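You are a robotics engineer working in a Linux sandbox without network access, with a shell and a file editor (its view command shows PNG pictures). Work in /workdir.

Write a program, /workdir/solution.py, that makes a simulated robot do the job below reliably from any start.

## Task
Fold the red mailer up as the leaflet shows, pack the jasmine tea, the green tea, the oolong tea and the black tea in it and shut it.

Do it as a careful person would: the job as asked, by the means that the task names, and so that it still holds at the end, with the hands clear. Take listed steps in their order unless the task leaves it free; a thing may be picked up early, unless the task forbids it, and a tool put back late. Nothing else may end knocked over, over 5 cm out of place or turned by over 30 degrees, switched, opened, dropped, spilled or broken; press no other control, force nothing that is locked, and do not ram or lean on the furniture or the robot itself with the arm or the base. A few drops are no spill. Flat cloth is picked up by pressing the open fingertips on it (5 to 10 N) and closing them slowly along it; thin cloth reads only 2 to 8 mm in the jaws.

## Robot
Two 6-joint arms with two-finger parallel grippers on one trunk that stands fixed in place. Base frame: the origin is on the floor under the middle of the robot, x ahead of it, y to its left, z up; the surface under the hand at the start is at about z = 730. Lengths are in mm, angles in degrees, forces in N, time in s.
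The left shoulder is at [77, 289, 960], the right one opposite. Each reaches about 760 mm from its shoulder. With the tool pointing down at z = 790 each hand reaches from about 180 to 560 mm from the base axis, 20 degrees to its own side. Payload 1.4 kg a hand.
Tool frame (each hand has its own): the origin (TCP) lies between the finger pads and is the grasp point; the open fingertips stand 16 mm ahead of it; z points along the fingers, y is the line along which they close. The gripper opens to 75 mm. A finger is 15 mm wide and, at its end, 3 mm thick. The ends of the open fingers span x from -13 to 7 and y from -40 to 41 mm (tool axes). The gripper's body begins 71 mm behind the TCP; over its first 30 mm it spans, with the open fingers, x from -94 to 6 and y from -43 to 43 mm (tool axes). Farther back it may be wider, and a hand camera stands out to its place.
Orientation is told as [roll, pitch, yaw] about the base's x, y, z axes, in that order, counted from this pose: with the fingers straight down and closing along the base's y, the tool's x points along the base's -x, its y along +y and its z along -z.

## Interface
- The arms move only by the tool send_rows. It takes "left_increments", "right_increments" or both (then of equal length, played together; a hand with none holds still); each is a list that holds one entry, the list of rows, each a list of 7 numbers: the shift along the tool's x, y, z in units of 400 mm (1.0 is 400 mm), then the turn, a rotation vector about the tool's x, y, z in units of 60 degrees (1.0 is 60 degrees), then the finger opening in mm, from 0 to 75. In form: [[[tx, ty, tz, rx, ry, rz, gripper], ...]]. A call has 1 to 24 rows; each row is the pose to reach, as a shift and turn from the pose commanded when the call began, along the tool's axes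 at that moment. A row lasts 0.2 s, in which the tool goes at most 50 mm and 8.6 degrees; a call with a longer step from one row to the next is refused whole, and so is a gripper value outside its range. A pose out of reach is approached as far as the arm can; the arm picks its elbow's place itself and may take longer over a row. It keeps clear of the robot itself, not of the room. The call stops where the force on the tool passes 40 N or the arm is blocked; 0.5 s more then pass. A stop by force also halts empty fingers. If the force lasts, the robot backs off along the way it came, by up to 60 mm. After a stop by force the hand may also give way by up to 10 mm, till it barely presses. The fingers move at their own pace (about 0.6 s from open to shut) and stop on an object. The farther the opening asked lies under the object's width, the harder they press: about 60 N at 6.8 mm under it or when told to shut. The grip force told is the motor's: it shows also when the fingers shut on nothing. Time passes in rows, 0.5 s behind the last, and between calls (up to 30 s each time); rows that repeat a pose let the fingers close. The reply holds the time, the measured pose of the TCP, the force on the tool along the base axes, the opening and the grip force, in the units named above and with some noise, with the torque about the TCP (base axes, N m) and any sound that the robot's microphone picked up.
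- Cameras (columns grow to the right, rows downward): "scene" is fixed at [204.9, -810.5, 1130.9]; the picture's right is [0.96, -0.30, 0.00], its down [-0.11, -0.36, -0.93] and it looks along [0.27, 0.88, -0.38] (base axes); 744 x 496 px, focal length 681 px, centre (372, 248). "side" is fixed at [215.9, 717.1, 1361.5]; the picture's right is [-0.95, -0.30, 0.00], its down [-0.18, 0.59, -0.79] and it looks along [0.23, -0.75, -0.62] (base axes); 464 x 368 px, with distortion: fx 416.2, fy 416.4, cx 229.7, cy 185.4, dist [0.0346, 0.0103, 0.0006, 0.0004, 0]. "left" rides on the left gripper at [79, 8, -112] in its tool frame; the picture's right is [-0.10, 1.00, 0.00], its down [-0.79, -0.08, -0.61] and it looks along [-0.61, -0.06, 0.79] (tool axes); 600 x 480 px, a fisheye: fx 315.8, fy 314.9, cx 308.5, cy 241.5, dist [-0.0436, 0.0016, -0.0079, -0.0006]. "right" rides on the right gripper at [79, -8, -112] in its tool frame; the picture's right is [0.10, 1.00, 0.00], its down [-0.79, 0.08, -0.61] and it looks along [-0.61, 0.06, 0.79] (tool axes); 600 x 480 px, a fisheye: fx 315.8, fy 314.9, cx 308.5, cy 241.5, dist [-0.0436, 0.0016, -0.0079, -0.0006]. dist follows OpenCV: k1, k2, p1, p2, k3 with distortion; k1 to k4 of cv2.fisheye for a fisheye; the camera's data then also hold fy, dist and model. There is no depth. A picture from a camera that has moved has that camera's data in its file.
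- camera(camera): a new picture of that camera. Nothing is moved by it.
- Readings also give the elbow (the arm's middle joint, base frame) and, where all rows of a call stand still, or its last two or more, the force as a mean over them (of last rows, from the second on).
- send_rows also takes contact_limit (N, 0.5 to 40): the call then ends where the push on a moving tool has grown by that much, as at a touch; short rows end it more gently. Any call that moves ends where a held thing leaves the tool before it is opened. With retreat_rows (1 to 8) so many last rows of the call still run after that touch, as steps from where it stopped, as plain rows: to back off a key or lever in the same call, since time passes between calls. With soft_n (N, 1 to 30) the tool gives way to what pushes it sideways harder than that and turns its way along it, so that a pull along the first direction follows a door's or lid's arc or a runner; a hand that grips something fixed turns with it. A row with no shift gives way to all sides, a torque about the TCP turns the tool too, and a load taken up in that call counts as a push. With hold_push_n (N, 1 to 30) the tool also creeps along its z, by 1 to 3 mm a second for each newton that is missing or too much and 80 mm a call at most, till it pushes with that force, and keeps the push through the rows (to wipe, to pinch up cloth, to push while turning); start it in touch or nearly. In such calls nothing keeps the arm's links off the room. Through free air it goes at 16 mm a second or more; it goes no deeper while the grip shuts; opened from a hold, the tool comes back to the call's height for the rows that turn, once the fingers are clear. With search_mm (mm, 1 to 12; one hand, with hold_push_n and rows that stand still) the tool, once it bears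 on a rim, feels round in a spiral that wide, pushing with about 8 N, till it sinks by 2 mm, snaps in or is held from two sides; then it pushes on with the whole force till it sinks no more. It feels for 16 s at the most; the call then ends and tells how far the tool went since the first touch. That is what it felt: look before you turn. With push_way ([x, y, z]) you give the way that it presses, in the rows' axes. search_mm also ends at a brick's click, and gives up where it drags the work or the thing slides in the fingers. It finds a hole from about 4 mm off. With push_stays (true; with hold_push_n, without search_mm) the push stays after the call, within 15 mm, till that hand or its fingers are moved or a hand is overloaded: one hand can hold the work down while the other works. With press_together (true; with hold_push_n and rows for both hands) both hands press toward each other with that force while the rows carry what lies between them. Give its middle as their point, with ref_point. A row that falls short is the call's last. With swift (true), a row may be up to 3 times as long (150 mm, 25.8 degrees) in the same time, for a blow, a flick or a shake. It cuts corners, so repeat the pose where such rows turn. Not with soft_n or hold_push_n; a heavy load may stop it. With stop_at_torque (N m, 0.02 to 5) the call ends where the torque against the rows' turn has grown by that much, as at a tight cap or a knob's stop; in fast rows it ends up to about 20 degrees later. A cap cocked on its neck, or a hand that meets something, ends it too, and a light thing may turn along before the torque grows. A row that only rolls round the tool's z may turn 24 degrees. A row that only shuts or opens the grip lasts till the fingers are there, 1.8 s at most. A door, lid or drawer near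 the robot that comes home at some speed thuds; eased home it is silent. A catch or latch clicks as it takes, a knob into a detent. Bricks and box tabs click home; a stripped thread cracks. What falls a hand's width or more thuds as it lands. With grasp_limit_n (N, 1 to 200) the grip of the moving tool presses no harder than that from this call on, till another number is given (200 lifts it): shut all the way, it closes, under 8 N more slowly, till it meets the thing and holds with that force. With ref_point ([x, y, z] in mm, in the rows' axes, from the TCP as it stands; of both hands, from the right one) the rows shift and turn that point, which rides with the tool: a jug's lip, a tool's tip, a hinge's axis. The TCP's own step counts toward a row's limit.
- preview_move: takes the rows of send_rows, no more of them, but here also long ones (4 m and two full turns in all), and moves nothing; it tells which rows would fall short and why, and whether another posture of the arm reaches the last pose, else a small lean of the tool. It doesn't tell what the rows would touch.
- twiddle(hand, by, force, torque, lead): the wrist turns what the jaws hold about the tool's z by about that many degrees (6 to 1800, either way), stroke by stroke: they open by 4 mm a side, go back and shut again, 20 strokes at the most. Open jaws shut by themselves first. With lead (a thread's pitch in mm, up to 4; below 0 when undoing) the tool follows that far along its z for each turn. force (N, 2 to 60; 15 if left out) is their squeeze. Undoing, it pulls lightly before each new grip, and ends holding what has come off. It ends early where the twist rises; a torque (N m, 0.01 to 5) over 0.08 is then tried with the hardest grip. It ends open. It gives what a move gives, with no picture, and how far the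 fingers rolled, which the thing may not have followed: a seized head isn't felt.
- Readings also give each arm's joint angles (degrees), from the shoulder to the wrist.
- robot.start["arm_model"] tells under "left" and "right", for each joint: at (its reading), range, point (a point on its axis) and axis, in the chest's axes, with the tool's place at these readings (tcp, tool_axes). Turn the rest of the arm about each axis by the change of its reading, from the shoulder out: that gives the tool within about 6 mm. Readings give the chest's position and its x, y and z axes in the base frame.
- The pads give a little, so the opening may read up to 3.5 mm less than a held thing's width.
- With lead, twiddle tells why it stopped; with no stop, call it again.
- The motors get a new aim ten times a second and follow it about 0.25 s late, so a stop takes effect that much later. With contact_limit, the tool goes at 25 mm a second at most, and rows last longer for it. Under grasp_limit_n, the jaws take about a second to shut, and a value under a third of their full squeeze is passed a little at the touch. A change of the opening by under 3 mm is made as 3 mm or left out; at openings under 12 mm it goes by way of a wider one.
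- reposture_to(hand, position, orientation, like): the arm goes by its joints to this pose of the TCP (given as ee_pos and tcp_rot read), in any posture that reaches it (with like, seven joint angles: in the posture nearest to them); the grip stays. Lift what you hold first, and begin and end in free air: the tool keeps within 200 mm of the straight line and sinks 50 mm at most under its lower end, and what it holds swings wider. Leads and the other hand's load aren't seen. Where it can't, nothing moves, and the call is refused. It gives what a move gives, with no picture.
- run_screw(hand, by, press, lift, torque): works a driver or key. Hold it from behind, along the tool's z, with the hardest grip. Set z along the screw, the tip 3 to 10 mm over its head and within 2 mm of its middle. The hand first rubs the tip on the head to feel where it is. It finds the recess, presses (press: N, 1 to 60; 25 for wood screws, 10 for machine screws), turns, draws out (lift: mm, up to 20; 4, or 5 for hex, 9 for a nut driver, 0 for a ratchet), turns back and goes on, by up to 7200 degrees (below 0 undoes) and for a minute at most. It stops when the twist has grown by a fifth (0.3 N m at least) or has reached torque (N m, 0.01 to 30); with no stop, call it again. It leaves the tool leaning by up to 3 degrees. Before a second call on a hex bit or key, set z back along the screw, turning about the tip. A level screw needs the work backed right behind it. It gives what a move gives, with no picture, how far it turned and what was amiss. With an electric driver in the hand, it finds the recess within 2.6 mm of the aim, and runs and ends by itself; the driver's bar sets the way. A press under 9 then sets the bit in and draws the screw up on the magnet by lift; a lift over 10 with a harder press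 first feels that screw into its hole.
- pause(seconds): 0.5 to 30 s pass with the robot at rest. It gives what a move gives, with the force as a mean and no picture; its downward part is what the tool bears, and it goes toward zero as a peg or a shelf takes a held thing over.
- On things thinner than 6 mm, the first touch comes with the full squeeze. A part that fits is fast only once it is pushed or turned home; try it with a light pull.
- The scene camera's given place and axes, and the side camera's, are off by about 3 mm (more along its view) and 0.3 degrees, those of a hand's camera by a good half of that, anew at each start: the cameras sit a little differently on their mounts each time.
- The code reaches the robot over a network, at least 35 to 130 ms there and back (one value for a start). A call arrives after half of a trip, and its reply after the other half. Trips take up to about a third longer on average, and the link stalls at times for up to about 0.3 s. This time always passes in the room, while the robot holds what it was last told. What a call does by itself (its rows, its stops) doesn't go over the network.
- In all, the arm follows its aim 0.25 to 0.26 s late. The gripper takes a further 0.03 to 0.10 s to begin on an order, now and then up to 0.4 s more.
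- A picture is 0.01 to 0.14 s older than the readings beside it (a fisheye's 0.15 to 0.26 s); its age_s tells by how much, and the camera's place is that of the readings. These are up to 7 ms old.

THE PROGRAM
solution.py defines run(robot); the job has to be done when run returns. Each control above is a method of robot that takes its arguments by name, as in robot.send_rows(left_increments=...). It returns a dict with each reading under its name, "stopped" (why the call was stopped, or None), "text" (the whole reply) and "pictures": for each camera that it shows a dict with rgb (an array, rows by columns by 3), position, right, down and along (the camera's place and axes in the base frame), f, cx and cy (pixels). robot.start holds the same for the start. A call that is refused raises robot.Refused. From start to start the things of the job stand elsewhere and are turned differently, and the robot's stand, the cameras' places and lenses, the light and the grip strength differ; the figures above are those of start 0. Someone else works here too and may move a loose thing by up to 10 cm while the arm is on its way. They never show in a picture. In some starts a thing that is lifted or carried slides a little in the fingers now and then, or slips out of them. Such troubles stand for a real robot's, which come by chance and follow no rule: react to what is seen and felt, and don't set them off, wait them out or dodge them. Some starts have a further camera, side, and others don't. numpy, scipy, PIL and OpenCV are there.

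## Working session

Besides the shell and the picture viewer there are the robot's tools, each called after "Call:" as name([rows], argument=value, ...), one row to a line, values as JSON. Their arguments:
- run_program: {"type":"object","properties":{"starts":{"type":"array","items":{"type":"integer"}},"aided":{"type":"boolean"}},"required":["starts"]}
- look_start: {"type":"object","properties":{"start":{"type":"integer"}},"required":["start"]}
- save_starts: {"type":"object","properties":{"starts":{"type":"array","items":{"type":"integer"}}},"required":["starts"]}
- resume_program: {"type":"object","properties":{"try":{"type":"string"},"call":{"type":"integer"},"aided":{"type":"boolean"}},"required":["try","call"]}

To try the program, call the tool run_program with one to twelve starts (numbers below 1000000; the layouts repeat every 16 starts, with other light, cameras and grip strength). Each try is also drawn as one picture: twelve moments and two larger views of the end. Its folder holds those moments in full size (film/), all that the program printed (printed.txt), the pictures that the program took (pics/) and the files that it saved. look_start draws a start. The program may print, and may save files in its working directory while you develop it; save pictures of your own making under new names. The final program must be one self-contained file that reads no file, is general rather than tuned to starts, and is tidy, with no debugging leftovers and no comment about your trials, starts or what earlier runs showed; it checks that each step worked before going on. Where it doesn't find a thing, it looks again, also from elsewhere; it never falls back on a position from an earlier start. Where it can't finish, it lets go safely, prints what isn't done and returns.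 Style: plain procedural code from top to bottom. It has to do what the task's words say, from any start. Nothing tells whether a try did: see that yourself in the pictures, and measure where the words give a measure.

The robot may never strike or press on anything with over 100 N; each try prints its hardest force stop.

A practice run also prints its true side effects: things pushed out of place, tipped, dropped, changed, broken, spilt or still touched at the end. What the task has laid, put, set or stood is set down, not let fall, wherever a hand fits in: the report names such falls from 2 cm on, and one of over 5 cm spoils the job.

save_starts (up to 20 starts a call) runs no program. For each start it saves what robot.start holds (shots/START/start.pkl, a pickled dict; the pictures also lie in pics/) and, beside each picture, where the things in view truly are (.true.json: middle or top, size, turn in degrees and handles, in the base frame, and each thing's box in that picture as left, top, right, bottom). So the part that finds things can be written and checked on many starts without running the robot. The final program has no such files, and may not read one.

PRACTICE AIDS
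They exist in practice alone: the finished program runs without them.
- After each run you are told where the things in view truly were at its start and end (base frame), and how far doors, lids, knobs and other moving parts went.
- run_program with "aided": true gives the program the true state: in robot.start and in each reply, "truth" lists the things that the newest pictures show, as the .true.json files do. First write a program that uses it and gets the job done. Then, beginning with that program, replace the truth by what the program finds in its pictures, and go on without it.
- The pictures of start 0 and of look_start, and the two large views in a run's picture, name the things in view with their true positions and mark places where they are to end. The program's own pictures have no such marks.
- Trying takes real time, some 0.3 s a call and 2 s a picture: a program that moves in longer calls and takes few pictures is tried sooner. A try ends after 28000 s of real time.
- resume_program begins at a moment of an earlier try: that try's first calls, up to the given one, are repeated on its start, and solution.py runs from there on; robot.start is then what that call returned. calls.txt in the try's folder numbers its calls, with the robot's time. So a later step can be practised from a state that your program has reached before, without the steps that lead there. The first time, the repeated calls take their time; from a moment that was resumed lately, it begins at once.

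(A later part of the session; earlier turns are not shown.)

```bash
cd /workdir; echo == 40; sed -n '/## fold_flaps/,$p' runs/121_start40/log.txt | cut -c1-260 | head -50; echo == 47; sed -n '/## right_wall/,$p' runs/121_start47/log.txt | cut -c1-240 | tail -32
```

```text
== 40
## fold_flaps call 652 t 993.7 real 1500
  sv 656 off [3. 0.] -1.3 moved 3 1 q 0.73 0s 
took r [ -2.  -90.6  33.6] g 7.4 41.4 F [-1.6, -2.6, 0.3]  T 406 2 -1  ro=90 rt=87 ri=93 back=89 rfe=90 lid=-1 front=91 li=91 lt=88
swung r [ -0.2 -91.8  33.8] g 7.4 41.4 F [5.7, 1.7, 0.4]  T 392 6 -7  ro=90 rt=87 ri=93 back=89 rfe=90 lid=-1 front=91 li=91 lt=88
  sv 670 off [ 3. -0.] -0.1 moved 4 0 q 0.86 1s lid -3/-1
  off 671 right [  2.9   5.4   8.  -23.1   0.7  10. ] [-1.1, -1.2, 2.1] []
  sv 675 off [ 6. -2.] 0.3 moved 4 0 q 0.88 1s lid -1/-1 lw 6/7 rw -5/1
took r [ 56.9 -69.6 110.4] g 1.8 59.8 F [1.7, 0.0, 0.7]  T 392 6 -8  ro=90 rt=86 ri=93 back=90 lid=-2 front=91 lt=88 lw=7 tuck=-1
swung r [ 56.2 -69.8 110.3] g 1.8 58.9 F [5.1, 0.0, 0.2]  T 393 6 -8  ro=90 rt=86 ri=93 back=90 front=91 lt=88 lw=7 tuck=-1
over l [ 49.8  45.6 101.6] g 0.1 0.1 F [-3.5, 2.7, -4.6]  T 394 6 -9  ro=90 rt=86 ri=93 back=90 li=91 lt=88 lo=90 lw=172
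  sv 696 off [ 6. -2.] 0.7 moved 1 1 q 0.92 0s lid -1/-0 lw 95/95
  off 697 left [-0.  -0.4 -0.6  0.1  0.9 -0.5] [7.0, -5.8, 2.3] []
  ! 697 stopped in row 24 (left hand): the arm was blocked; the commanded pose is now the measured one
TROUBLE the move ended early: stopped in row 24 (left hand): the arm was blocked; the commanded pose is now the measured one [('fold_flaps', 1882), ('fold', 1163), ('sweep', 1151), ('travel', 575), ('follow', 505), ('play', 495), ('send', 39), ('send', 445)] T
  off 702 left [-0.4 -0.5 -3.   0.9 -0.8 -0.6] [-2.9, 1.1, -2.2] []
  ! 702 stopped in row 15 (left hand): the arm was blocked; the commanded pose is now the measured one
TROUBLE the move ended early: stopped in row 15 (left hand): the arm was blocked; the commanded pose is now the measured one [('stand_clear', 1978), ('park', 984), ('travel', 575), ('follow', 505), ('play', 495), ('send', 39), ('send', 445)] T 394 8 -7  ro=90 
  sv 720 off [ 4. -1.] -0.4 moved 4 1 q 0.88 1s lid 2/2 tuck 2/-0 lw 95/95 rw -0/-0
  sv 724 off [ 5. -2.] -0.8 moved 1 0 q 0.92 1s lid 2/2 lw 90/95 rw -1/-0
took r [ 53.8 -69.5 110.2] g 1.8 58.8 F [2.8, 0.3, -0.8]  T 394 8 -8  ro=90 rt=86 ri=93 back=90 lid=1 front=90 lt=88 lw=95
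swung r [ 53.7 -69.5 109.9] g 1.8 58.9 F [1.2, -0.1, -0.3]  T 394 8 -8  ro=90 rt=86 ri=93 back=90 lid=1 front=90 lt=88 lw=95
over l [ 36.7 -43.5 136. ] g 0.0 0.0 F [1.8, -5.6, -0.5]  T 392 8 -7  ro=90 rt=86 ri=93 back=90 lid=1 front=90 lt=88 lw=95 tuck=160
  sv 744 off [ 7. -0.] -0.4 moved 2 0 q 0.93 1s lid 1/1 tuck 88/87
## fold_last_wing call 744 t 1125.9 real 1723
  sv 748 off [ 5. -0.] -0.6 moved 2 0 q 0.83 0s 
took l [-55.1  45.8  37.8] g 2.2 36.0 F [2.5, -0.3, -1.3]  T 392 8 -7  ro=90 rt=86 ri=94 lid=1 front=90 li=91 lt=88 lo=90 lw=95 tuck=87
over r [ 52.7 -45.5 107.2] g 0.0 45.3 F [-2.5, -2.1, -4.8]  T 391 9 -7  ro=90 rt=86 ri=94 back=88 rw=165 lid=-5 front=90 li=91 lt=88 lo=90 tuck=87
  sv 772 off [ 3. -0.] -0.2 moved 2 0 q 0.73 0s lid -2/-2? rw 102/89
## shut left call 775 t 1172.1 real 1854
  off 777 left [ 35.1  35.  -59.4  30.    8.9 -44.7] [-5.7, 1.8, -2.0] []
  sv 781 off [12.  1.] -0.7 moved 9 1 q 0.93 1s rw 102/89
rammed l [ 29.1  -1.9 138.3] g 54.2 0.3 F [2.3, -3.6, 0.2]  T 393 8 -7  rt=86 ri=94 back=89 rw=89 li=91 lt=88 lo=90 lw=95 tuck=142
pinched l [ 45.4   0.8 143.4] g 31.5 1.3 F [8.9, -8.0, 2.3]  T 394 9 -7  rt=86 ri=94 back=89 rw=89 lid=2 front=90 li=91 lt=88 lw=95 tuck=145
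carried [ 21.8  -0.  139.4] l [ 17.7   5.7 128.1] g 27.6 1.7 F [7.3, -6.1, -0.4]  T 389 11 -8  rt=86 back=91 rw=89 lid=13 front=90 li=91 lt=88 lo=90 lw=95 tuck=149
carried [ -1.8  -0.  121.5] l [ -2.4   5.4 119.6] g 25.6 2.4 F [5.5, -4.5, 1.0]  T 383 11 -8  rt=86 back=91 rw=89 lid=26 front=90 li=91 lt=88 lo=90 lw=95 tuck=151
carried [-17.5   0.   96.6] l [-18.8   4.9  97.3] g 25.6 1.9 F [-0.7, -0.4, 5.0]  T 383 11 -8  rt=86 back=91 rw=89 lid=47 front=90 li=91 lt=88 lo=90 lw=95 tuck=151
carried [-22.8  -0.   75.7] l [-25.7   4.2  73.4] g 28.6 5.1 F [-0.4, 0.5, 4.4]  T 383 11 -8  rt=86 back=91 rw=89 lid=68 front=90 li=91 lt=88 lo=90 lw=95 tuck=148
opened l [-25.2  -0.9  85.8] g 49.0 4.1 F [-5.2, 4.6, 4.3]  T 386 9 -8  rt=86 ri=94 back=91 rw=89 lid=60 front=90 li=91 lt=88 lw=95 tuck=126
pressed l [-4.5  0.1 84.1] g 50.0 10.8 F [-0.4, 0.4, 18.3]  T 386 9 -8  rt=86 ri=94 back=90 rw=89 lid=65 front=90 li=91 lt=88 lw=95 tuck=125
free l [-43.4   0.7 119.6] g 48.3 0.0 F [0.4, 0.2, 0.1]  T 375 10 -8  rt=86 ri=94 back=91 rw=89 lid=42 front=90 li=91 lt=88 lw=95 tuck=91
  sv 799 off [2. 1.] -0.2 moved 26 1 q 0.94 1s lid 38/36
TROUBLE the crease of the lid stands at only 38 degrees [('shut', 1948), ('require', 1044)] T 375 10 -8  ro=90 rt=86 ri=94 rw=89 lid=36 li=91 lt=88 lo=90 lw=95 tuck=87
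  sv 813 off [4. 0.] -0.2 moved 2 0 q 0.88 2s lid 38/36 tuck 87/87 lw 96/95 rw 89/89
  sv 817 off [6. 1.] -0.5 moved 2 0 q 0.94 1s 
pressed l [-17.1   1.   65.1] g 48.0 0.1 F [2.1, -1.4, 15.2]  T 375 11 -8  rt=86 ri=94 back=91 rw=89 lid=87 front=91 li=91 lt=88 lo=90 lw=95 tuck=54
free l [-43.    2.1 118.9] g 48.0 0.5 F [0.4, 0.8, -3.3]  T 374 11 -8  rt=86 ri=94 back=91 rw=89 lid=51 front=91 li=91 lt=88 lo=90 lw=95 tuck=68
  sv 825 off [ 4. -1.] -0.2 moved 4 0 q 0.90 1s lid 50/49 tuck 90/68
TROUBLE the crease of the lid stands at only 50 degrees [('shut', 1948), ('require', 1044)] T 374 11 -8  ro=90 rt=86 ri=94 rw=89 lid=49 front=91 lt=88 lo=90 lw=95 tuck=68
  sv 839 off [ 5. -1.] -0.3 moved 1 0 q 0.91 1s lid 50/49 tuck 67/68 lw 90/95 rw 95/89
  sv 843 off [ 7. -1.] -0.5 moved 2 0 q 0.94 0s 
== 47
swung r [ -2.2 -91.1  32.2] g 7.4 40.8 F [-3.0, -4.2, 3.3]  T 412 -3 1  ri=92 rt=89 ro=90 rbe=90 front=90 rfe=90 lt=88 back=91 li=91
  sv 552 off [-7.  2.] 0.0 moved 1 1 q 0.88 1s lid 1/0
plan jasmine tea 7 ('left', 36) T 412 -3 1  ri=92 rt=88 ro=90 front=90 rfe=90 lt=88 back=91
plan jasmine tea 7 ('left', 36) T 412 -3 1  ri=92 rt=88 ro=90 front=90 rfe=90 lt=88 back=91
close jasmine tea [361.  336.1] 96 0.72 2 T 412 -3 1  rt=88 lfe=90 ro=90 rfe=90 lo=90 lt=88 lbe=90 li=91 lw=12
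  ! 557 stopped in row 2 (left hand): the force on the tool passed its limit at 40 N (the readings are from after the stop); the commanded pose is now the measured one
TROUBLE the move ended early: stopped in row 2 (left hand): the force on the tool passed its limit at 40 N (the readings are from after the stop); the commanded pose is now the measured one [('pack', 1864), ('move_tea', 1373), ('grip', 989)
  sv 575 off [-6.  0.] -0.3 moved 2 0 q 0.93 1s lid 1/0 tuck 1/0 lw 13/12 rw 1/0
inside jasmine tea [70.  87.2 22. ] 0.01 T 399 -18 -2 9 rt=88 front=90 lo=90 lt=88 back=90 lid=-1 lbe=90 li=91 lw=12
jasmine tea [ 680. -202.] 135 0.26 T 398 -18 -2  ri=92 rt=88 ro=90 lo=90 lt=88 lbe=90 li=91 lw=12
green tea [ 419. -399.] 90 0.80 T 398 -18 -2  ri=92 rt=88 ro=90 lo=90 lt=88 lbe=90 li=91 lw=12
oolong tea [467. 367.] 99 0.47 T 398 -18 -2  ri=92 rt=88 ro=90 lo=90 lt=88 lbe=90 li=91 lw=12
black tea [ 617. -374.] 24 0.47 T 398 -18 -2  ri=92 rt=88 ro=90 lo=90 lt=88 lbe=90 li=91 lw=12
jasmine tea [361. 337.] 96 0.38 T 398 -18 -2  ri=92 rt=88 ro=90 front=90 lo=90 lt=88 lbe=90 li=91 lw=12
oolong tea [469. 367.] 99 0.60 T 398 -18 -2  ri=92 rt=88 ro=90 front=90 lo=90 lt=88 lbe=90 li=91 lw=12
black tea [ 617. -374.] 24 0.47 T 398 -18 -2  ri=92 rt=88 ro=90 front=90 lo=90 lt=88 lbe=90 li=91 lw=12
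jasmine tea [361. 337.] 96 0.45 T 398 -18 -2  ri=92 rt=88 ro=90 rbe=90 lt=88 lid=-1 lbe=90 lw=12
black tea [ 616. -373.] 24 0.41 T 398 -18 -2  ri=92 rt=88 ro=90 rbe=90 lt=88 lid=-1 lbe=90 lw=12
plan jasmine tea -3 ('left', 36) T 398 -18 -2  ri=92 rt=88 ro=90 rbe=90 rfe=90 lt=88 lid=-1 lw=12
plan jasmine tea 14 ('left', 15) T 398 -18 -2  ri=92 rt=88 ro=90 rbe=90 rfe=90 lt=88 lid=-1 lw=12
close jasmine tea [361. 336.] 96 0.65 1 T 398 -18 -2  rt=88 lfe=90 ro=90 lo=90 lt=88 lbe=90 li=91 lw=12
tea l [-40.5 339.7   4.7] g 45.1 13.5 F [4.4, 0.3, -0.5]  T 398 -18 -2  rt=88 lfe=90 ro=90 lo=90 lt=88 lbe=90 li=91 lw=12
above l [-29.8 202.2  51.6] g 44.9 9.9 F [-5.5, 1.6, 0.8]  T 398 -18 -2  lfe=90 front=90 lo=90 lt=88 back=90 lid=-1 lbe=90 li=91 lw=12
down l [-28.4 203.   13.5] g 44.9 10.8 F [-3.0, 0.0, 13.7]  T 398 -18 -2  lfe=90 front=90 lo=90 lt=88 back=90 lid=-1 lbe=90 li=91 lw=12
close jasmine tea [376. 200.] 90 0.78 4 T 398 -18 -2  lfe=90 front=90 lo=90 lt=88 back=90 lid=-1 lbe=90 li=91 lw=12
plan jasmine tea 11 ('right', 36) T 398 -18 -2  lfe=90 front=90 lo=90 lt=88 back=90 lid=-1 lbe=90 li=91 lw=12
close jasmine tea [356. 200.] 90 0.62 20 T 398 -18 -2  lfe=90 front=90 lo=90 lt=88 back=90 lid=-1 lbe=90 li=91 lw=12
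plan jasmine tea -8 ('right', 36) T 398 -18 -2  lfe=90 front=90 lo=90 lt=88 back=90 lid=-1 lbe=90 li=91 lw=12
TROUBLE the jasmine tea is out of reach [('pack', 1864), ('move_tea', 1363)] T 398 -18 -2  lfe=90 front=90 lo=90 lt=88 back=90 lid=-1 lbe=90 li=91 lw=12
TROUBLE the hands would meet [('stand_clear', 1978), ('park', 984), ('travel', 575), ('follow', 505), ('play', 494)] T 398 -18 -2  lfe=90 front=90 lo=90 lt=88 back=90 lid=-1 lbe=90 li=91 lw=12
END T 398 -18 -2  ri=92 rt=88 ro=90 lo=90 lt=88 lid=-1 li=91 lw=12
real 1431 clock 948.2 calls 629
```

```bash
cd /workdir; echo == 49; sed -n '/## right_ears/,$p' runs/121_start49/log.txt | cut -c1-230 | head -110
```

```text
== 49
## right_ears call 301 t 450.1 real 696
swung r [   1.5 -175.1   24.6] g 1.8 35.4 F [5.9, -2.6, 1.6]  T 437 1 8  lfe=91 front=80 rfe=-30 ri=59 rbe=-2 back=50
  sv 308 off [-8.  2.] -0.9 moved 10 3 q 0.85 1s li 57/56
took l [-12.6 171.   25.8] g 1.8 35.6 F [-0.6, -1.6, 0.0]  T 438 0 8  lfe=91 li=56 lbe=86 rfe=-30 ri=59 rbe=-1
swung l [-11.2 167.6  24.3] g 1.8 35.6 F [-4.8, -2.7, 3.4]  T 431 23 -14  lfe=91 li=55 front=80 lbe=86 ri=59 lw=15 back=50
  sv 321 off [-8. -2.] -0.0 moved 7 1 q 0.94 1s front 87/80 back 49/50
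over r [ 62.  -81.8  45.6] g 0.0 7.8 F [1.7, -6.2, 4.7]  T 430 32 -15 3 lfe=91 lo=3 lt=-1 li=57 rt=1 ri=63 rbe=66 rw=52 back=78
  sv 334 off [-5. -1.] -0.2 moved 8 1 q 0.85 1s back 67/78? rbe 32/31 rw 0/23
over r [ 36.9 -78.9  41.8] g 0.0 7.5 F [-0.8, -2.2, -1.9]  T 430 31 -15  lfe=91 li=56 ri=55 rbe=112 rw=23 back=63
  sv 346 off [-8. -5.] 0.1 moved 4 0 q 0.88 1s back 61/63? rbe 62/59 rw 0/23
over r [-48.7 -52.8  25.3] g 0.0 7.7 F [-3.9, -4.5, 2.1]  T 430 31 -15  lfe=91 li=56 front=73 lbe=86 rfe=162 rbe=59
  sv 363 off [-8. -4.] 0.1 moved 1 0 q 0.88 1s front 74/73? rfe 94/88 rw 23/23?
over r [-55.3 -42.   46.3] g 0.0 7.6 F [-5.3, -4.7, 1.0]  T 430 31 -15 1 lfe=91 li=58 front=92 lbe=86 rfe=88 rbe=59
## left_wall call 370 t 549.6 real 856
swung l [ -9.  171.7  25.3] g 1.8 35.7 F [5.5, 0.6, 0.0]  T 418 36 -12  lfe=91 li=57 front=91 lbe=86 rw=23 lw=15 back=63
  sv 376 off [-8. -4.] 0.1 moved 5 0 q 0.95 1s front 91/91 back 62/63 rbe 62/59?
  sv 380 off [-8. -4.] 0.3 moved 0 0 q 0.87 1s 
  off 382 right [ 0.6 -1.9 -0.5 -0.3 -0.4  0.4] [-0.2, 0.2, 0.3] ['grasp_limit_n']
  ! 382 stopped in row 3 (right hand): the arm was blocked; the commanded pose is now the measured one
TROUBLE the move ended early: stopped in row 3 (right hand): the arm was blocked; the commanded pose is now the measured one [('left_wall', 1789), ('take', 1191), ('grip', 989), ('go', 515), ('follow', 505), ('play', 495), ('send'
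  sv 402 off [-6. -1.] -0.7 moved 8 0 q 0.94 4s front 92/90 back 58/60 lid 1/-1 tuck 2/0 lfe 92/91 lbe 86/86 lo 0/1 li 56/56 lw 15/15 rfe 87/88 rbe 58/59 ro 1/0 ri 52/55 rw 27/27
  sv 406 off [-6. -3.] -0.7 moved 2 0 q 0.91 1s li 56/56
took l [-10.  173.   26.2] g 1.6 36.4 F [-1.7, 0.8, -0.6]  T 420 42 -11  lfe=91 li=57 front=90 lbe=86 rfe=88 lw=15 back=60
  sv 414 off [-7. -1.] -0.2 moved 5 0 q 0.97 1s front 89/90 back 58/60 rbe 58/59?
  sv 418 off [-8. -1.] -0.2 moved 1 0 q 0.89 1s 
took r [  49.3 -107.5   44.7] g 1.6 35.4 F [1.0, -0.9, 0.3]  T 420 43 -11  lfe=91 li=58 rfe=88 ri=55 rbe=58 rw=48
swung r [  32.4 -108.8   37. ] g 1.6 35.5 F [3.9, 1.5, 3.1]  T 418 43 -11  lfe=91 li=57 rfe=88 ri=55 rbe=58 rw=48
swung l [-17.  155.1  54.7] g 1.8 35.6 F [3.3, 0.3, -3.6]  T 416 42 -10 1 lfe=91 lo=21 li=53 rfe=88 ri=55 rbe=59 rw=50
swung l [-17.9 131.8  78.5] g 1.8 35.9 F [-1.5, 1.5, -4.0]  T 415 41 -9 2 lfe=91 lo=45 li=44 rfe=88 ri=55 rbe=60 rw=50
swung l [-14.9  89.1  91.2] g 1.8 35.3 F [-4.7, 5.5, 0.7]  T 417 42 -10 1 lfe=91 lo=81 lt=-2 li=29 rfe=88 ri=55 rbe=59 rw=49
swung l [-14.6 131.8  74.7] g 1.8 36.7 F [4.5, -2.5, -1.5]  T 417 42 -10 1 lfe=91 lo=45 li=52 rfe=88 ri=55 rbe=58 rw=49
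  sv 433 off [-6. -4.] -0.3 moved 5 0 q 0.93 1s front 90/90? back 74/75? lo 38/38 li 51/52 rw 27/49
(160, 59) l [ 34.  161.1  56.9] g 47.9 0.0 F [3.2, 1.2, -4.6]  T 417 42 -11  lo=39 li=58 lbe=86 rfe=88 ri=55 rbe=58 rw=49
(130, 68) l [ 35.  132.9  67.8] g 47.9 0.0 F [2.4, 2.0, -4.8]  T 417 42 -11  lo=49 lt=2 li=75 lbe=86 rfe=88 ri=55 rbe=58 lw=15
(103, 68) l [ 37.1 105.8  69.2] g 50.9 0.4 F [3.7, 1.2, -4.3]  T 417 42 -11  lo=61 lt=4 li=82 lbe=86 rfe=88 ri=55 rbe=58 lw=15
(74, 62) l [38.3 80.  64.1] g 50.9 0.5 F [1.9, 2.1, -1.2]  T 417 42 -11  lfe=91 lo=88 lt=2 li=72 lbe=89 rfe=88 ri=55 rbe=58
swung r [  23.3 -106.8   30.5] g 1.6 35.3 F [0.8, -1.0, 9.5]  T 415 40 -12  lo=86 lt=3 li=75 lbe=89 rfe=88 ri=55 rbe=56 lw=15
(73, 50) l [38.4 74.1 54.9] g 46.4 0.5 F [-0.9, 1.7, -2.8]  T 415 40 -12  lo=90 lt=5 li=92 lbe=90 rfe=88 ri=55 rbe=56 lw=15
(74, 42) l [37.3 74.  46.8] g 39.4 0.3 F [-0.7, 1.4, 0.1]  T 415 40 -12  lfe=91 lo=90 lt=7 li=111 lbe=90 rfe=88 ri=55 rbe=57
(76.5, 36) l [38. 76. 40.] g 31.5 0.7 F [-3.5, 2.9, 4.8]  T 415 40 -11  lfe=91 lo=90 lt=9 li=126 lbe=90 rfe=88 ri=55 rbe=57
(84.5, 31) l [37.8 83.  37.5] g 15.8 7.4 F [-4.6, 3.9, 6.4]  T 415 39 -11  lfe=90 lo=90 lt=21 li=137 lbe=90 rfe=88 ri=55 rbe=57
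  ! 444 stopped in row 4 (left hand): the held thing left the tool; the commanded pose is now the measured one
  off 448 left [-0.3  5.3  3.4 13.6 -3.1  1.6] [2.2, -0.9, 17.2] []
  off 449 left [-1.2  1.9  4.2 15.6 -6.1  2.5] [-6.4, -0.6, 31.2] ['hold_push_n', 'push_way']
bore l [-40.7  83.2  50.6] g 23.8 1.6 F [-6.4, -0.6, 31.2]  T 417 40 -13  lfe=90 lo=89 lt=93 li=71 lbe=89 rfe=88 ri=55 rbe=56
  ! 451 stopped in row 3 (left hand): the held thing left the tool; the commanded pose is now the measured one
flat l [-42.6  86.3  62.4] g 7.0 56.1 F [0.4, 0.5, -0.2]  T 418 38 -12  lfe=90 lo=90 lt=73 li=107 lbe=90 rfe=88 ri=55 rbe=57
flat l [-42.9  86.5  62.6] g 7.8 7.9 F [1.3, 1.6, 0.3]  T 418 39 -12  lfe=90 lo=90 lt=70 li=110 lbe=90 rfe=88 ri=55 rbe=56
  ! 460 heard: click, click
  off 461 left [ 0.7  4.9  2.4 13.3 -2.1  0.5] [-4.0, 1.5, 9.7] ['hold_push_n', 'push_way']
  ! 461 stopped in row 10 (left hand): the arm was blocked; the commanded pose is now the measured one
bore l [-42.4  86.6  60.1] g 7.9 8.9 F [-2.4, 0.6, 7.0]  T 418 39 -12  lfe=90 lo=90 lt=91 li=89 lbe=90 rfe=88 ri=55 rbe=56
  sv 468 off [-6. -0.] -1.6 moved 2 2 q 0.89 1s front 90/90? back 87/75?
## right_wall call 468 t 683.9 real 1078
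  sv 472 off [-6. -2.] -0.9 moved 2 1 q 0.94 1s rw 27/47
took l [-2.6 89.6 33.9] g 7.3 40.3 F [-1.0, -0.4, -0.2]  T 418 40 -13  lfe=90 lo=90 lt=90 li=91 lbe=90 rfe=88 ri=55 rbe=56
swung l [-0.2 91.1 33.1] g 7.5 40.9 F [-2.9, 4.7, 3.8]  T 414 -21 13  lfe=90 lo=90 lt=89 li=92 front=90 lbe=90 rfe=87 lw=15 back=89
  sv 486 off [-8.  1.] -0.7 moved 4 1 q 0.93 1s back 88/89 lid 0/0 rbe 56/56?
over r [ 50.3 -55.   42.9] g 0.0 43.9 F [2.1, -0.6, 2.0]  T 415 -21 14  lfe=90 lo=90 lt=89 li=92 rfe=87 rbe=170 rw=27 back=89
  sv 499 off [-8.  1.] -0.7 moved 1 0 q 0.93 1s back 89/89? rbe 91/92
  sv 503 off [-8.  1.] -0.4 moved 1 0 q 0.94 1s 
took r [ -10.8 -172.4   24.6] g 1.8 36.2 F [-0.6, 1.1, 0.2]  T 415 -21 14  lfe=90 lo=90 lt=89 li=92 lbe=90 rfe=87 ri=54 lw=15
swung r [ -10.3 -157.    56.7] g 1.8 35.8 F [2.5, -1.1, -5.4]  T 415 -21 14  lfe=90 lo=90 lt=89 li=92 lbe=90 rfe=87 ro=23 ri=51 lw=15
swung r [ -11.1 -134.3   78.5] g 1.8 35.5 F [1.2, -2.8, -3.3]  T 415 -21 14  lfe=90 lo=90 lt=89 li=92 lbe=90 rfe=87 ro=47 ri=42 rw=27
swung r [-12.2 -92.9  91.8] g 1.8 35.9 F [-3.3, -7.4, 0.0]  T 414 -21 14 1 lfe=90 lo=90 lt=89 li=92 lbe=90 rfe=89 ro=78 rt=-1 ri=31 rw=88
swung r [ -12.3 -133.9   75.4] g 1.6 35.4 F [6.4, 3.7, -1.2]  T 414 -21 14  lfe=90 lo=90 lt=89 li=92 lbe=90 rfe=88 ro=45 ri=51 rw=43
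  sv 517 off [-8.  3.] -0.3 moved 2 0 q 0.83 1s front 90/90 back 88/89? ro 37/37 ri 53/54
(160, 59) r [  32.6 -160.    54. ] g 48.8 0.0 F [3.6, -0.9, -4.2]  T 414 -21 14  lfe=90 lo=90 lt=88 li=92 ro=40 ri=60 rbe=91 rw=43 lw=15
(130, 68) r [  36.8 -133.5   67.5] g 48.8 0.1 F [3.3, -1.2, -4.1]  T 414 -21 14  lfe=90 lo=90 lt=88 li=92 rfe=88 ro=41 rt=3 ri=83 rbe=91 rw=57
(103, 68) r [  43.4 -111.7   74.9] g 48.6 0.0 F [4.4, -2.7, -4.1]  T 414 -21 14  lfe=90 lo=90 lt=88 li=92 rfe=88 ro=34 rt=6 ri=109 rbe=91 rw=71
(74, 62) r [ 40.3 -77.1  66.6] g 51.6 0.0 F [1.1, -2.5, -0.5]  T 415 -21 14  lfe=90 lo=90 lt=88 li=92 rfe=98 ro=31 rt=9 ri=134 rbe=98 rw=141
(73, 50) r [ 36.5 -71.2  53.6] g 45.8 0.1 F [-2.1, -1.6, -3.4]  T 415 -21 14  lfe=90 lo=90 lt=88 li=92 rfe=99 ro=31 rt=8 ri=143 rbe=98 rw=131
(74, 42) r [ 32.4 -72.6  40.1] g 38.7 0.2 F [-1.2, -2.0, -4.5]  T 415 -21 14  lfe=90 lo=90 lt=88 li=92 rfe=94 ro=29 rt=8 ri=151 rbe=94 rw=123
(76.5, 36) r [ 33.2 -74.5  35.4] g 31.6 0.0 F [-3.3, -3.2, 2.3]  T 415 -21 14  lfe=90 lo=90 lt=88 li=92 rfe=93 ro=27 rt=8 ri=150 rbe=92 rw=135
(84.5, 31) r [ 34.3 -83.5  32.3] g 14.4 0.0 F [-3.0, -3.8, 4.5]  T 415 -21 14  lfe=90 lo=90 lt=88 li=92 rfe=90 ro=26 rt=7 ri=150 rbe=92 rw=132
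  off 533 right [-0.3  4.3  3.2 13.  -2.1  1.6] [1.1, 2.2, 16.4] []
  off 534 right [-0.9  3.3  3.6 14.8 -4.7  3.5] [-1.4, -0.7, 5.3] ['hold_push_n', 'push_way']
  ! 534 stopped in row 24 (right hand): the arm was blocked (hand on something outside); the commanded pose is now the measured one
bore r [-42.  -82.8  55.9] g 24.4 0.1 F [-1.4, -0.7, 5.3]  T 421 -21 15  li=92 front=91 rfe=86 ro=19 rt=20 ri=155 rbe=91 rw=96 back=87 lid=-3
flat r [-44.8 -84.9  60.9] g 6.6 0.0 F [-0.5, 1.1, -1.7]  T 422 -19 14  li=92 front=91 rfe=93 ro=25 rt=14 ri=150 rbe=97 rw=82 back=87 lid=-3
flat r [-44.5 -84.8  60.2] g 7.2 0.0 F [0.5, 1.7, 0.3]  T 422 -20 15  li=92 front=91 rfe=94 ro=24 rt=12 ri=146 rbe=98 rw=83 back=87 lid=-2
flat r [-44.7 -84.9  60.2] g 8.4 0.1 F [1.7, 2.3, -0.6]  T 421 -21 15  li=92 front=91 rfe=95 ro=22 rt=12 ri=144 rbe=98 rw=83 back=87 lid=-2
flat r [-44.7 -84.9  60.2] g 6.6 0.0 F [0.4, 1.6, 0.8]  T 421 -20 15  li=92 front=91 rfe=96 ro=21 rt=12 ri=143 rbe=98 rw=83 back=87 lid=-2
flat r [-44.8 -84.9  60.2] g 7.0 0.2 F [1.0, 1.3, 0.6]  T 421 -21 15  li=92 front=91 rfe=96 ro=20 rt=12 ri=141 rbe=98 rw=83 back=87 lid=-2
flat r [-45.  -85.   60.3] g 8.1 0.1 F [0.4, 1.9, -0.7]  T 421 -22 16  li=92 front=91 rfe=97 ro=18 rt=12 ri=140 rbe=98 rw=83 back=87 lid=-2
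flat r [-45.  -85.   60.4] g 6.3 0.1 F [1.4, 0.7, -0.2]  T 421 -21 16  li=92 front=91 rfe=97 ro=17 rt=12 ri=138 rbe=97 rw=83 back=87 lid=-2
flat r [-45.  -85.   60.4] g 6.5 0.0 F [0.8, 0.6, 0.0]  T 420 -20 16  li=92 front=91 rfe=96 ro=16 rt=12 ri=136 rbe=95 rw=82 back=87 lid=-2
flat r [-45.  -85.   60.4] g 7.0 0.1 F [0.5, 1.2, 0.2]  T 420 -20 17  li=92 front=91 rfe=96 ro=15 rt=12 ri=134 rbe=94 rw=82 back=87 lid=-2
TROUBLE the right wall is not between the jaws [('right_wall', 1819), ('latch', 1742), ('flatten', 1723)] T 420 -20 17  li=92 front=91 rfe=96 ro=15 rt=12 ri=134 rbe=94 rw=82 back=87 lid=-2
  sv 581 off [-8.  2.] -0.9 moved 13 1 q 0.90 4s front 92/91 back 86/88? lid 1/-1 tuck -1/0 lw 15/15 rfe 88/88 rbe 90/91 ro 15/19 ri 61/93 rw 77/77
  sv 585 off [-7.  3.] -0.6 moved 2 0 q 0.93 1s 
took l [ 0.1 89.  34.8] g 7.3 37.2 F [-1.2, 1.3, 0.2]  T 411 -31 14  lfe=90 lo=90 lt=87 li=94 front=91 rfe=88 rbe=91 lw=15 back=88 lid=-1
  sv 594 off [-7.  0.] -0.4 moved 1 0 q 0.94 1s back 86/88 lid 1/-1 rbe 90/91
leant r [ 91.4 -60.7 129.9] g 0.0 44.7 F [-8.7, -1.2, 1.4]  T 412 -31 14  lfe=90 lo=90 lt=87 li=94 front=91 rw=46 lw=15 back=84 lid=-18
TROUBLE the hands would meet [('right_wall', 1816), ('roll_side', 1689), ('raise_side', 1676), ('take', 1188), ('approach', 1032), ('travel', 575), ('follow', 505), ('play', 494)] T 412 -31 14  lfe=90 lo=90 lt=87 li=94 front=91 ri
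  sv 617 off [-8.  1.] -0.8 moved 1 0 q 0.90 3s front 92/91 back 86/87? lid -4/-6 tuck 1/0 lw 16/15 rfe 88/88 rbe 91/91 ro 15/19 ri 60/93 rw 62/61
  sv 621 off [-8.  2.] -0.8 moved 1 0 q 0.93 1s 
took l [-0.3 88.  34.7] g 7.3 39.3 F [-1.1, -0.4, -2.1]  T 411 -31 13  lfe=90 lo=90 lt=85 li=96 front=91 rfe=88 rbe=91 lw=15 back=87 lid=-5
  sv 630 off [-8.  1.] -0.1 moved 2 0 q 0.97 1s back 86/87 lid -4/-5 rbe 87/91
leant r [ 91.3 -60.9 133.1] g 0.0 44.0 F [-7.9, -0.7, 1.5]  T 410 -30 13  lfe=90 lo=90 lt=85 li=96 front=91 rw=48 lw=15 back=84 lid=-17
TROUBLE the hands would meet [('right_wall', 1816), ('roll_side', 1689), ('raise_side', 1676), ('take', 1188), ('approach', 1032), ('travel', 575), ('follow', 505), ('play', 494)] T 410 -30 13  lfe=90 lo=90 lt=85 li=96 front=91 ri
  sv 653 off [-8.  1.] -0.3 moved 1 0 q 0.90 3s front 92/91 back 86/87? lid -3/-6 tuck -3/0 lw 15/15 rfe 88/88 rbe 90/91 ro 16/19 ri 60/93 rw 61/61
  sv 657 off [-8.  2.] -0.3 moved 1 0 q 0.94 1s 
took l [ 0.1 87.8 35.3] g 7.3 39.5 F [-0.5, -1.2, -2.4]  T 409 -30 13  lfe=90 lo=90 lt=84 li=97 front=91 rfe=87 rbe=91 lw=15 back=87 lid=-6
  sv 666 off [-8.  1.] 0.5 moved 1 0 q 0.97 1s back 86/87 lid -3/-6 rbe 86/91
leant r [ 90.4 -60.4 132.1] g 0.0 42.9 F [-8.2, -1.0, 1.0]  T 409 -30 13  lfe=90 lo=90 lt=84 li=97 front=91 rw=48 lw=15 back=84 lid=-17
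END T 409 -30 13  lt=84 rfe=87 ro=20 rt=9 ri=93 rbe=91 rw=61 lw=15 lid=-6
real 1547 clock 995.3 calls 679
```

```bash
cd /workdir; for f in runs/117_start*/log.txt runs/121_start*/log.txt; do echo "$(echo $f | cut -c6-16) $(sed -n '/## right_ears/,/## left_wall/p' $f | grep -B1 -A1 -m1 '^over r' | sed 's/  */ /g' | cut -c1-135 | tr '\n' '|')"; done | cut -c1-330
```

```text
117_start28  sv 423 off [-15. -2.] 0.5 moved 6 0 q 0.94 1s back 49/50 lbe 102/88|over r [ 48.2 -75.9 46.3] g 0.0 17.9 F [-2.2, 0.3, -3.7] T 424 25 -15 li=57 lfe=88 back=55 ri=62 rbe=119| sv 436 off [-18. 1.] 0.2 moved 5 0 q 0.85 1s back 53/55? lbe 102/88 rbe 64/62|
117_start29  sv 323 off [-0. -1.] -0.1 moved 6 1 q 0.93 1s back 48/50|over r [ 54.9 -76.2 49.2] g 0.0 10.3 F [-2.3, -0.7, -1.0] T 410 28 -15 lfe=89 ri=58 rbe=115 li=57 back=57| sv 336 off [-0. 2.] 0.7 moved 2 0 q 0.98 1s back 56/57? rbe 60/60|
117_start30  sv 376 off [-4. -1.] 0.4 moved 1 0 q 0.91 1s front 81/79 back 48/50|over r [ 51.8 -74.4 50.3] g 0.0 14.9 F [0.3, 1.3, -3.1] T 409 29 -15 lfe=82 li=56 rbe=119 ri=58 back=56| sv 389 off [-6. -1.] -0.0 moved 2 0 q 0.77 1s back 54/56? rbe 62/62|
117_start31  sv 341 off [-7. -0.] -0.1 moved 3 1 q 0.89 1s back 49/51|over r [ 47.3 -75.2 46.9] g 0.0 14.8 F [-3.5, 0.4, -1.9] T 415 27 -14 ri=58 lfe=88 rbe=120 li=56 back=56| sv 354 off [-9. -2.] -0.2 moved 3 0 q 0.86 1s back 54/56? rbe 63/63|
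117_start32  sv 338 off [ 2. -2.] -0.4 moved 6 1 q 0.93 1s front 86/81 back 48/50|over r [ 48.3 -76. 45.9] g 0.0 17.6 F [-2.0, -0.1, -3.5] T 405 27 -14 li=56 lfe=88 back=58 ri=58 rbe=116| sv 351 off [ 1. -2.] -0.4 moved 1 0 q 0.91 1s back 56/58? rbe 68/61|
117_start33  sv 319 off [-6. -1.] -0.5 moved 5 0 q 0.93 1s back 48/49|over r [ 50.6 -74.9 48.4] g 0.0 44.8 F [-0.8, 0.5, -3.9] T 412 26 -14 lfe=89 li=56 ri=58 rbe=120 back=55| sv 332 off [-8. -2.] -0.8 moved 2 0 q 0.94 1s back 54/55? rbe 63/63|
117_start34  sv 325 off [-2. -1.] 0.3 moved 3 0 q 0.95 1s back 48/49|over r [ 49.3 -76.3 46.4] g 0.0 40.2 F [2.3, 2.1, -1.3] T 409 28 -15 ri=59 rbe=117 back=55 lfe=90 li=57| sv 338 off [-4. -1.] 0.3 moved 3 0 q 0.89 1s back 54/55? rbe 61/62|
117_start35  sv 363 off [-5. 0.] -0.1 moved 9 1 q 0.91 1s back 45/47|over r [ 55.2 -75.8 48.6] g 0.0 10.3 F [-0.4, 0.3, 2.9] T 418 29 -14 ri=59 li=57 lfe=88 rbe=118 back=52| sv 376 off [-8. 1.] -0.3 moved 3 0 q 0.85 1s back 50/52? rbe 68/62|
117_start36  sv 317 off [8. 2.] 0.3 moved 5 0 q 0.80 1s back 49/50|over r [ 51.6 -76.8 46.9] g 0.0 15.5 F [2.6, 1.6, -2.3] T 400 27 -15 li=56 lfe=90 rbe=116 ri=58 back=57| sv 330 off [6. 3.] 0.2 moved 2 0 q 0.91 1s back 55/57? rbe 62/62|
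117_start37 
117_start38  sv 308 off [4. 2.] -0.2 moved 6 1 q 0.95 1s front 84/81 back 50/51|over r [ 50.9 -77.8 47. ] g 0.0 16.2 F [-0.6, 0.5, -1.6] T 403 24 -14 lfe=89 ri=58 li=56 rbe=116 back=58| sv 321 off [3. 2.] -0.4 moved 1 0 q 0.90 1s back 57/58? rbe 61/61|
117_start39  sv 337 off [-2. 4.] 0.8 moved 5 1 q 0.94 1s back 50/52 rfe -1/-1?|over r [ 50. -77.4 48.7] g 0.0 16.8 F [-1.1, -0.6, -4.8] T 409 24 -15 back=58 li=56 rbe=115 lfe=83 ri=59| sv 350 off [-3. 3.] 0.5 moved 2 0 q 0.96 1s back 56/58? rbe 61/61|
121_start40  sv 341 off [ 5. -1.] 0.1 moved 8 1 q 0.88 1s back 47/50 lbe 102/88|over r [ 53.6 -76.2 48.6] g 0.0 17.4 F [-0.4, -0.3, -1.8] T 418 25 -15 rbe=118 ri=60 back=55 rw=1 lfe=93 li=56| sv 354 off [4. 2.] 0.5 moved 3 1 q 0.84 1s back 53/55? lbe 102/87 rbe 61/63|
121_start41  sv 324 off [ 3. -0.] 0.2 moved 2 0 q 0.89 1s back 49/51 lbe 102/86|over r [ 58.8 -87.9 46.6] g 0.0 15.0 F [-1.0, -8.6, -2.7] T 417 31 -15 6 lfe=91 li=60 lo=6 lbe=86 ri=64 rt=1 rbe=68 rw=3| sv 337 off [2. 5.] 0.0 moved 6 1 q 0.86 1s back 66/51? lbe 102/86 rbe 35/42|
121_start42 
121_start43  sv 434 off [-7. -2.] 0.2 moved 4 0 q 0.92 1s back 49/50|over r [ 50.8 -77.6 48.1] g 0.0 15.6 F [-0.1, 0.1, -4.4] T 429 27 -15 li=54 lfe=92 ri=58 rbe=114 back=58| sv 447 off [-9. -1.] -0.3 moved 2 1 q 0.88 1s back 56/58? rbe 59/60|
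121_start44 
121_start45 
121_start46  sv 363 off [-3. -1.] 0.8 moved 3 1 q 0.83 1s back 46/50|over r [ 51.4 -75.2 46.5] g 0.0 15.3 F [3.4, 2.6, -1.5] T 426 28 -15 lfe=88 li=56 rbe=120 ri=57 back=54| sv 376 off [-5. -1.] 0.5 moved 2 0 q 0.82 1s back 51/54? rbe 64/63|
121_start47  sv 350 off [-6. -0.] 0.6 moved 3 1 q 0.88 1s back 51/51|over r [ 49.8 -77.4 47. ] g 0.0 15.3 F [0.0, -0.4, -4.0] T 426 26 -15 ri=59 lfe=92 rbe=119 back=57 li=56| sv 363 off [-9. -0.] 0.4 moved 4 0 q 0.84 1s back 56/57? rbe 62/62|
121_start48  sv 376 off [ 1. -1.] -0.0 moved 4 1 q 0.92 1s back 48/50|over r [ 52.4 -73.7 49.4] g 0.0 17.0 F [2.2, 1.7, -0.9] T 422 28 -14 lfe=90 li=55 ri=57 rbe=123 back=52| sv 389 off [-1. -2.] -0.2 moved 2 0 q 0.90 1s back 51/52? rbe 65/64|
121_start49  sv 321 off [-8. -2.] -0.0 moved 7 1 q 0.94 1s front 87/80 back 49/50|over r [ 62. -81.8 45.6] g 0.0 7.8 F [1.7, -6.2, 4.7] T 430 32 -15 3 lfe=91 lo=3 lt=-1 li=57 rt=1 ri=63 rbe=66 rw=52 back=78| sv 334 off [-5. -1.] -0.2 moved 8 1 q 0.85 1s back 67/78? rbe 32/31 rw 0/23|
121_start50 
121_start51  sv 302 off [-7. -1.] 0.2 moved 8 1 q 0.93 1s back 49/50|over r [ 52.6 -76.5 47.4] g 0.0 18.8 F [3.9, 1.8, -1.4] T 434 27 -14 li=56 ri=58 lfe=90 rbe=117 back=57| sv 315 off [-9. -1.] -0.2 moved 2 0 q 0.92 0s back 56/57? rbe 62/62|
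```

```bash
cd /workdir; for f in runs/117_start*/log.txt runs/121_start*/log.txt; do echo "$(echo $f | cut -c6-16) $(sed -n '/## shut/,$p' $f | grep -E -m9 ' sv |^rammed|^opened|^pressed|^carried \[-22' | head -5 | sed -E 's/.* sv [0-9]+ (off .*q [0-9.]+).*/\1/; s/^(rammed|opened|pressed|carried).* T ([0-9]+ -?[0-9]+).*lid=(-?[0-9]+).*tuck=([0-9]+).*/\1 \2 lid \3 tk \4/; s/^(rammed).* T ([0-9]+ -?[0-9]+).*/\1 \2/' | tr '\n' '|')"; done | grep ramm | cut -c1-220; sed -n 545,580p runs/121_start47/calls.txt | cut -c1-200; ls runs/121_start47/pics | awk -F_ '$1>550 && $1<582' | tr '\n' ' '
```

```text
117_start28 off [-14.   1.] -0.3 moved 4 0 q 0.91|rammed 413 0 lid -10 tk 135|carried 413 -1 lid 74 tk 137|opened 417 -5 lid 76 tk 101|pressed 417 -5 lid 91 tk 92|
117_start29 off [ 3. -2.] 0.6 moved 4 0 q 0.93|rammed 387 4 lid -10 tk 136|carried 386 5 lid 72 tk 141|opened 389 3 lid 77 tk 100|pressed 388 3 lid 91 tk 92|
117_start30 off [-2. -2.] 0.5 moved 4 0 q 0.92|rammed 396 3 lid -3 tk 133|carried 397 5 lid 72 tk 138|opened 401 2 lid 76 tk 101|pressed 400 2 lid 91 tk 92|
117_start31 off [-4. -3.] 0.1 moved 7 0 q 0.91|rammed 402 8 lid -2 tk 134|carried 401 8 lid 71 tk 139|opened 406 5 lid 75 tk 101|pressed 399 9 lid 91 tk 92|
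117_start32 off [ 4. -1.] -0.4 moved 5 0 q 0.92|rammed 390 8 lid -1 tk 135|carried 393 9 lid 72 tk 134|opened 396 6 lid 75 tk 101|pressed 394 6 lid 91 tk 90|
117_start34 off [-1. -2.] 0.6 moved 2 0 q 0.93|rammed 395 6 lid -2 tk 135|carried 397 8 lid 72 tk 131|opened 400 5 lid 77 tk 100|pressed 399 5 lid 91 tk 91|
117_start36 off [9. 4.] 0.3 moved 2 0 q 0.88|rammed 381 7|carried 383 7 lid 73 tk 136|opened 385 6 lid 78 tk 100|pressed 385 6 lid 91 tk 94|
117_start38 off [7. 3.] -0.1 moved 7 1 q 0.88|rammed 388 5 lid -1 tk 136|carried 390 5 lid 73 tk 136|opened 394 3 lid 77 tk 100|pressed 393 3 lid 91 tk 91|
117_start39 off [2. 5.] -0.1 moved 5 0 q 0.90|rammed 394 5|carried [-22.8  -0.   75.7] l [-27.1   1.3  70.9] g 26.6 2.0 F [-0.3, -1.4, 5.3]  T 396 5 -10  lw=95 tuck=137 lid=72 back=91 lt=84 rw=91 li=95 rt=86 front=90 rfe
121_start40 off [12.  1.] -0.7 moved 9 1 q 0.93|rammed 393 8|carried 383 11 lid 68 tk 148|opened 386 9 lid 60 tk 126|pressed 386 9 lid 65 tk 125|
121_start41 off [4. 2.] 0.4 moved 4 0 q 0.89|rammed 394 6 lid -2 tk 134|carried 395 7 lid 73 tk 136|opened 399 4 lid 75 tk 101|pressed 396 6 lid 91 tk 92|
121_start43 off [-4. -0.] 0.5 moved 6 0 q 0.87|rammed 403 3|carried 401 5 lid 71 tk 144|opened 404 2 lid 74 tk 102|pressed 403 2 lid 91 tk 93|
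121_start46 off [ 0. -2.] 0.8 moved 6 0 q 0.87|rammed 394 6 lid -1 tk 135|carried 391 9 lid 68 tk 144|opened 395 7 lid 73 tk 102|pressed 394 7 lid 91 tk 90|
121_start48 off [ 1. -2.] -0.1 moved 1 0 q 0.91|rammed 390 7|carried 392 8 lid 72 tk 133|opened 396 5 lid 77 tk 100|pressed 394 6 lid 91 tk 91|
121_start51 off [-5.  0.] 0.0 moved 5 0 q 0.95|rammed 400 4|carried 402 4 lid 73 tk 135|opened 407 2 lid 76 tk 101|pressed 404 4 lid 91 tk 91|
545 809.9 s send_rows
546 811.1 s send_rows
547 812.5 s send_rows
548 814.1 s send_rows
549 814.2 s camera
550 814.3 s camera
551 814.4 s camera
552 814.5 s camera
553 818.3 s send_rows
554 821.7 s send_rows
555 821.8 s camera
556 824.7 s send_rows
557 825.6 s send_rows
558 826.5 s reposture_to
559 827.3 s reposture_to
560 828.1 s send_rows
561 829.9 s send_rows
562 833.0 s send_rows
563 834.4 s send_rows
564 836.8 s send_rows
565 836.9 s camera
566 839.8 s send_rows
567 839.9 s camera
568 842.1 s send_rows
569 844.6 s send_rows
570 844.7 s camera
571 847.6 s send_rows
572 847.7 s camera
573 849.9 s send_rows
574 850.0 s camera
575 850.1 s camera
576 854.9 s send_rows
577 855.0 s camera
578 858.7 s send_rows
579 858.8 s camera
580 858.9 s camera
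568_scene.json 568_scene.png 569_side.json 569_side.png 570_right.json 570_right.png 572_scene.json 572_scene.png 573_side.json 573_side.png 574_right.json 574_right.png 
```

```bash
cd /workdir; ls runs/121_start47/pics | grep png | tail -22 | tr '\n' ' '; ls runs/121_start47/film; cat tmp/mont.py; head -c 600 runs/121_start47/printed.txt
```

```text
588_right.png 591_left.png 601_left.png 603_left.png 606_right.png 608_right.png 610_scene.png 611_side.png 613_left.png 615_scene.png 616_side.png 619_left.png 620_right.png 623_left.png 624_right.png 627_left.png 628_right.png 632_left.png 644_left.png 648_right.png 665_left.png 666_right.png 00_0s.png
01_58s.png
02_140s.png
03_239s.png
04_356s.png
05_438s.png
06_504s.png
07_599s.png
08_716s.png
09_796s.png
10_850s.png
11_948s.png
import sys,cv2,numpy as np
def mont(files,out,cols=2,w=None,crop=None,scale=1,gamma=None):
    ims=[]
    for f in files:
        im=cv2.imread(f) if isinstance(f,str) else f
        if crop: im=im[crop[1]:crop[3],crop[0]:crop[2]]
        if gamma: im=(255*(im/255.)**gamma).astype(np.uint8)
        if scale!=1: im=cv2.resize(im,None,fx=scale,fy=scale,interpolation=cv2.INTER_CUBIC if scale>1 else cv2.INTER_AREA)
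        im=im.copy()
        if isinstance(f,str): cv2.putText(im,f.split('/')[-1][:-4],(3,14),0,.5,(0,255,255),1)
        ims.append(im)
    H=max(i.shape[0] for i in ims);W=max(i.shape[1] for i in ims)
    rows=(len(ims)+cols-1)//cols
    o=np.zeros((H*rows,W*cols,3),np.uint8)
    for k,i in enumerate(ims): o[k//cols*H:k//cols*H+i.shape[0],k%cols*W:k%cols*W+i.shape[1]]=i
    cv2.imwrite(out,o)
if __name__=='__main__':
    import argparse
    a=argparse.ArgumentParser();a.add_argument('f',nargs='+');a.add_argument('-o',default='/workdir/tmp/m.png');a.add_argument('-c',type=int,default=2);a.add_argument('-s',type=float,default=1);a.add_argument('-k',type=int,nargs=4);a.add_argument('-g',type=float)
    a=a.parse_args();mont(a.f,a.o,a.c,crop=a.k,scale=a.s,gamma=a.g)
557 TROUBLE the move ended early: stopped in row 2 (left hand): the force on the tool passed its limit at 40 N (the readings are from after the stop); the
611 TROUBLE the jasmine tea is out of reach [('pack', 1864), ('move_tea', 1363)]
615 TROUBLE the hands would meet [('stand_clear', 1978), ('park', 984), ('travel', 575), ('follow', 505), ('play', 494)]
Stopped because the hands would meet. Not done: pack the jasmine tea, pack the green tea, pack the oolong tea, pack the black tea, fold the flaps of the lid, fold the last wing, shut the lid.
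```

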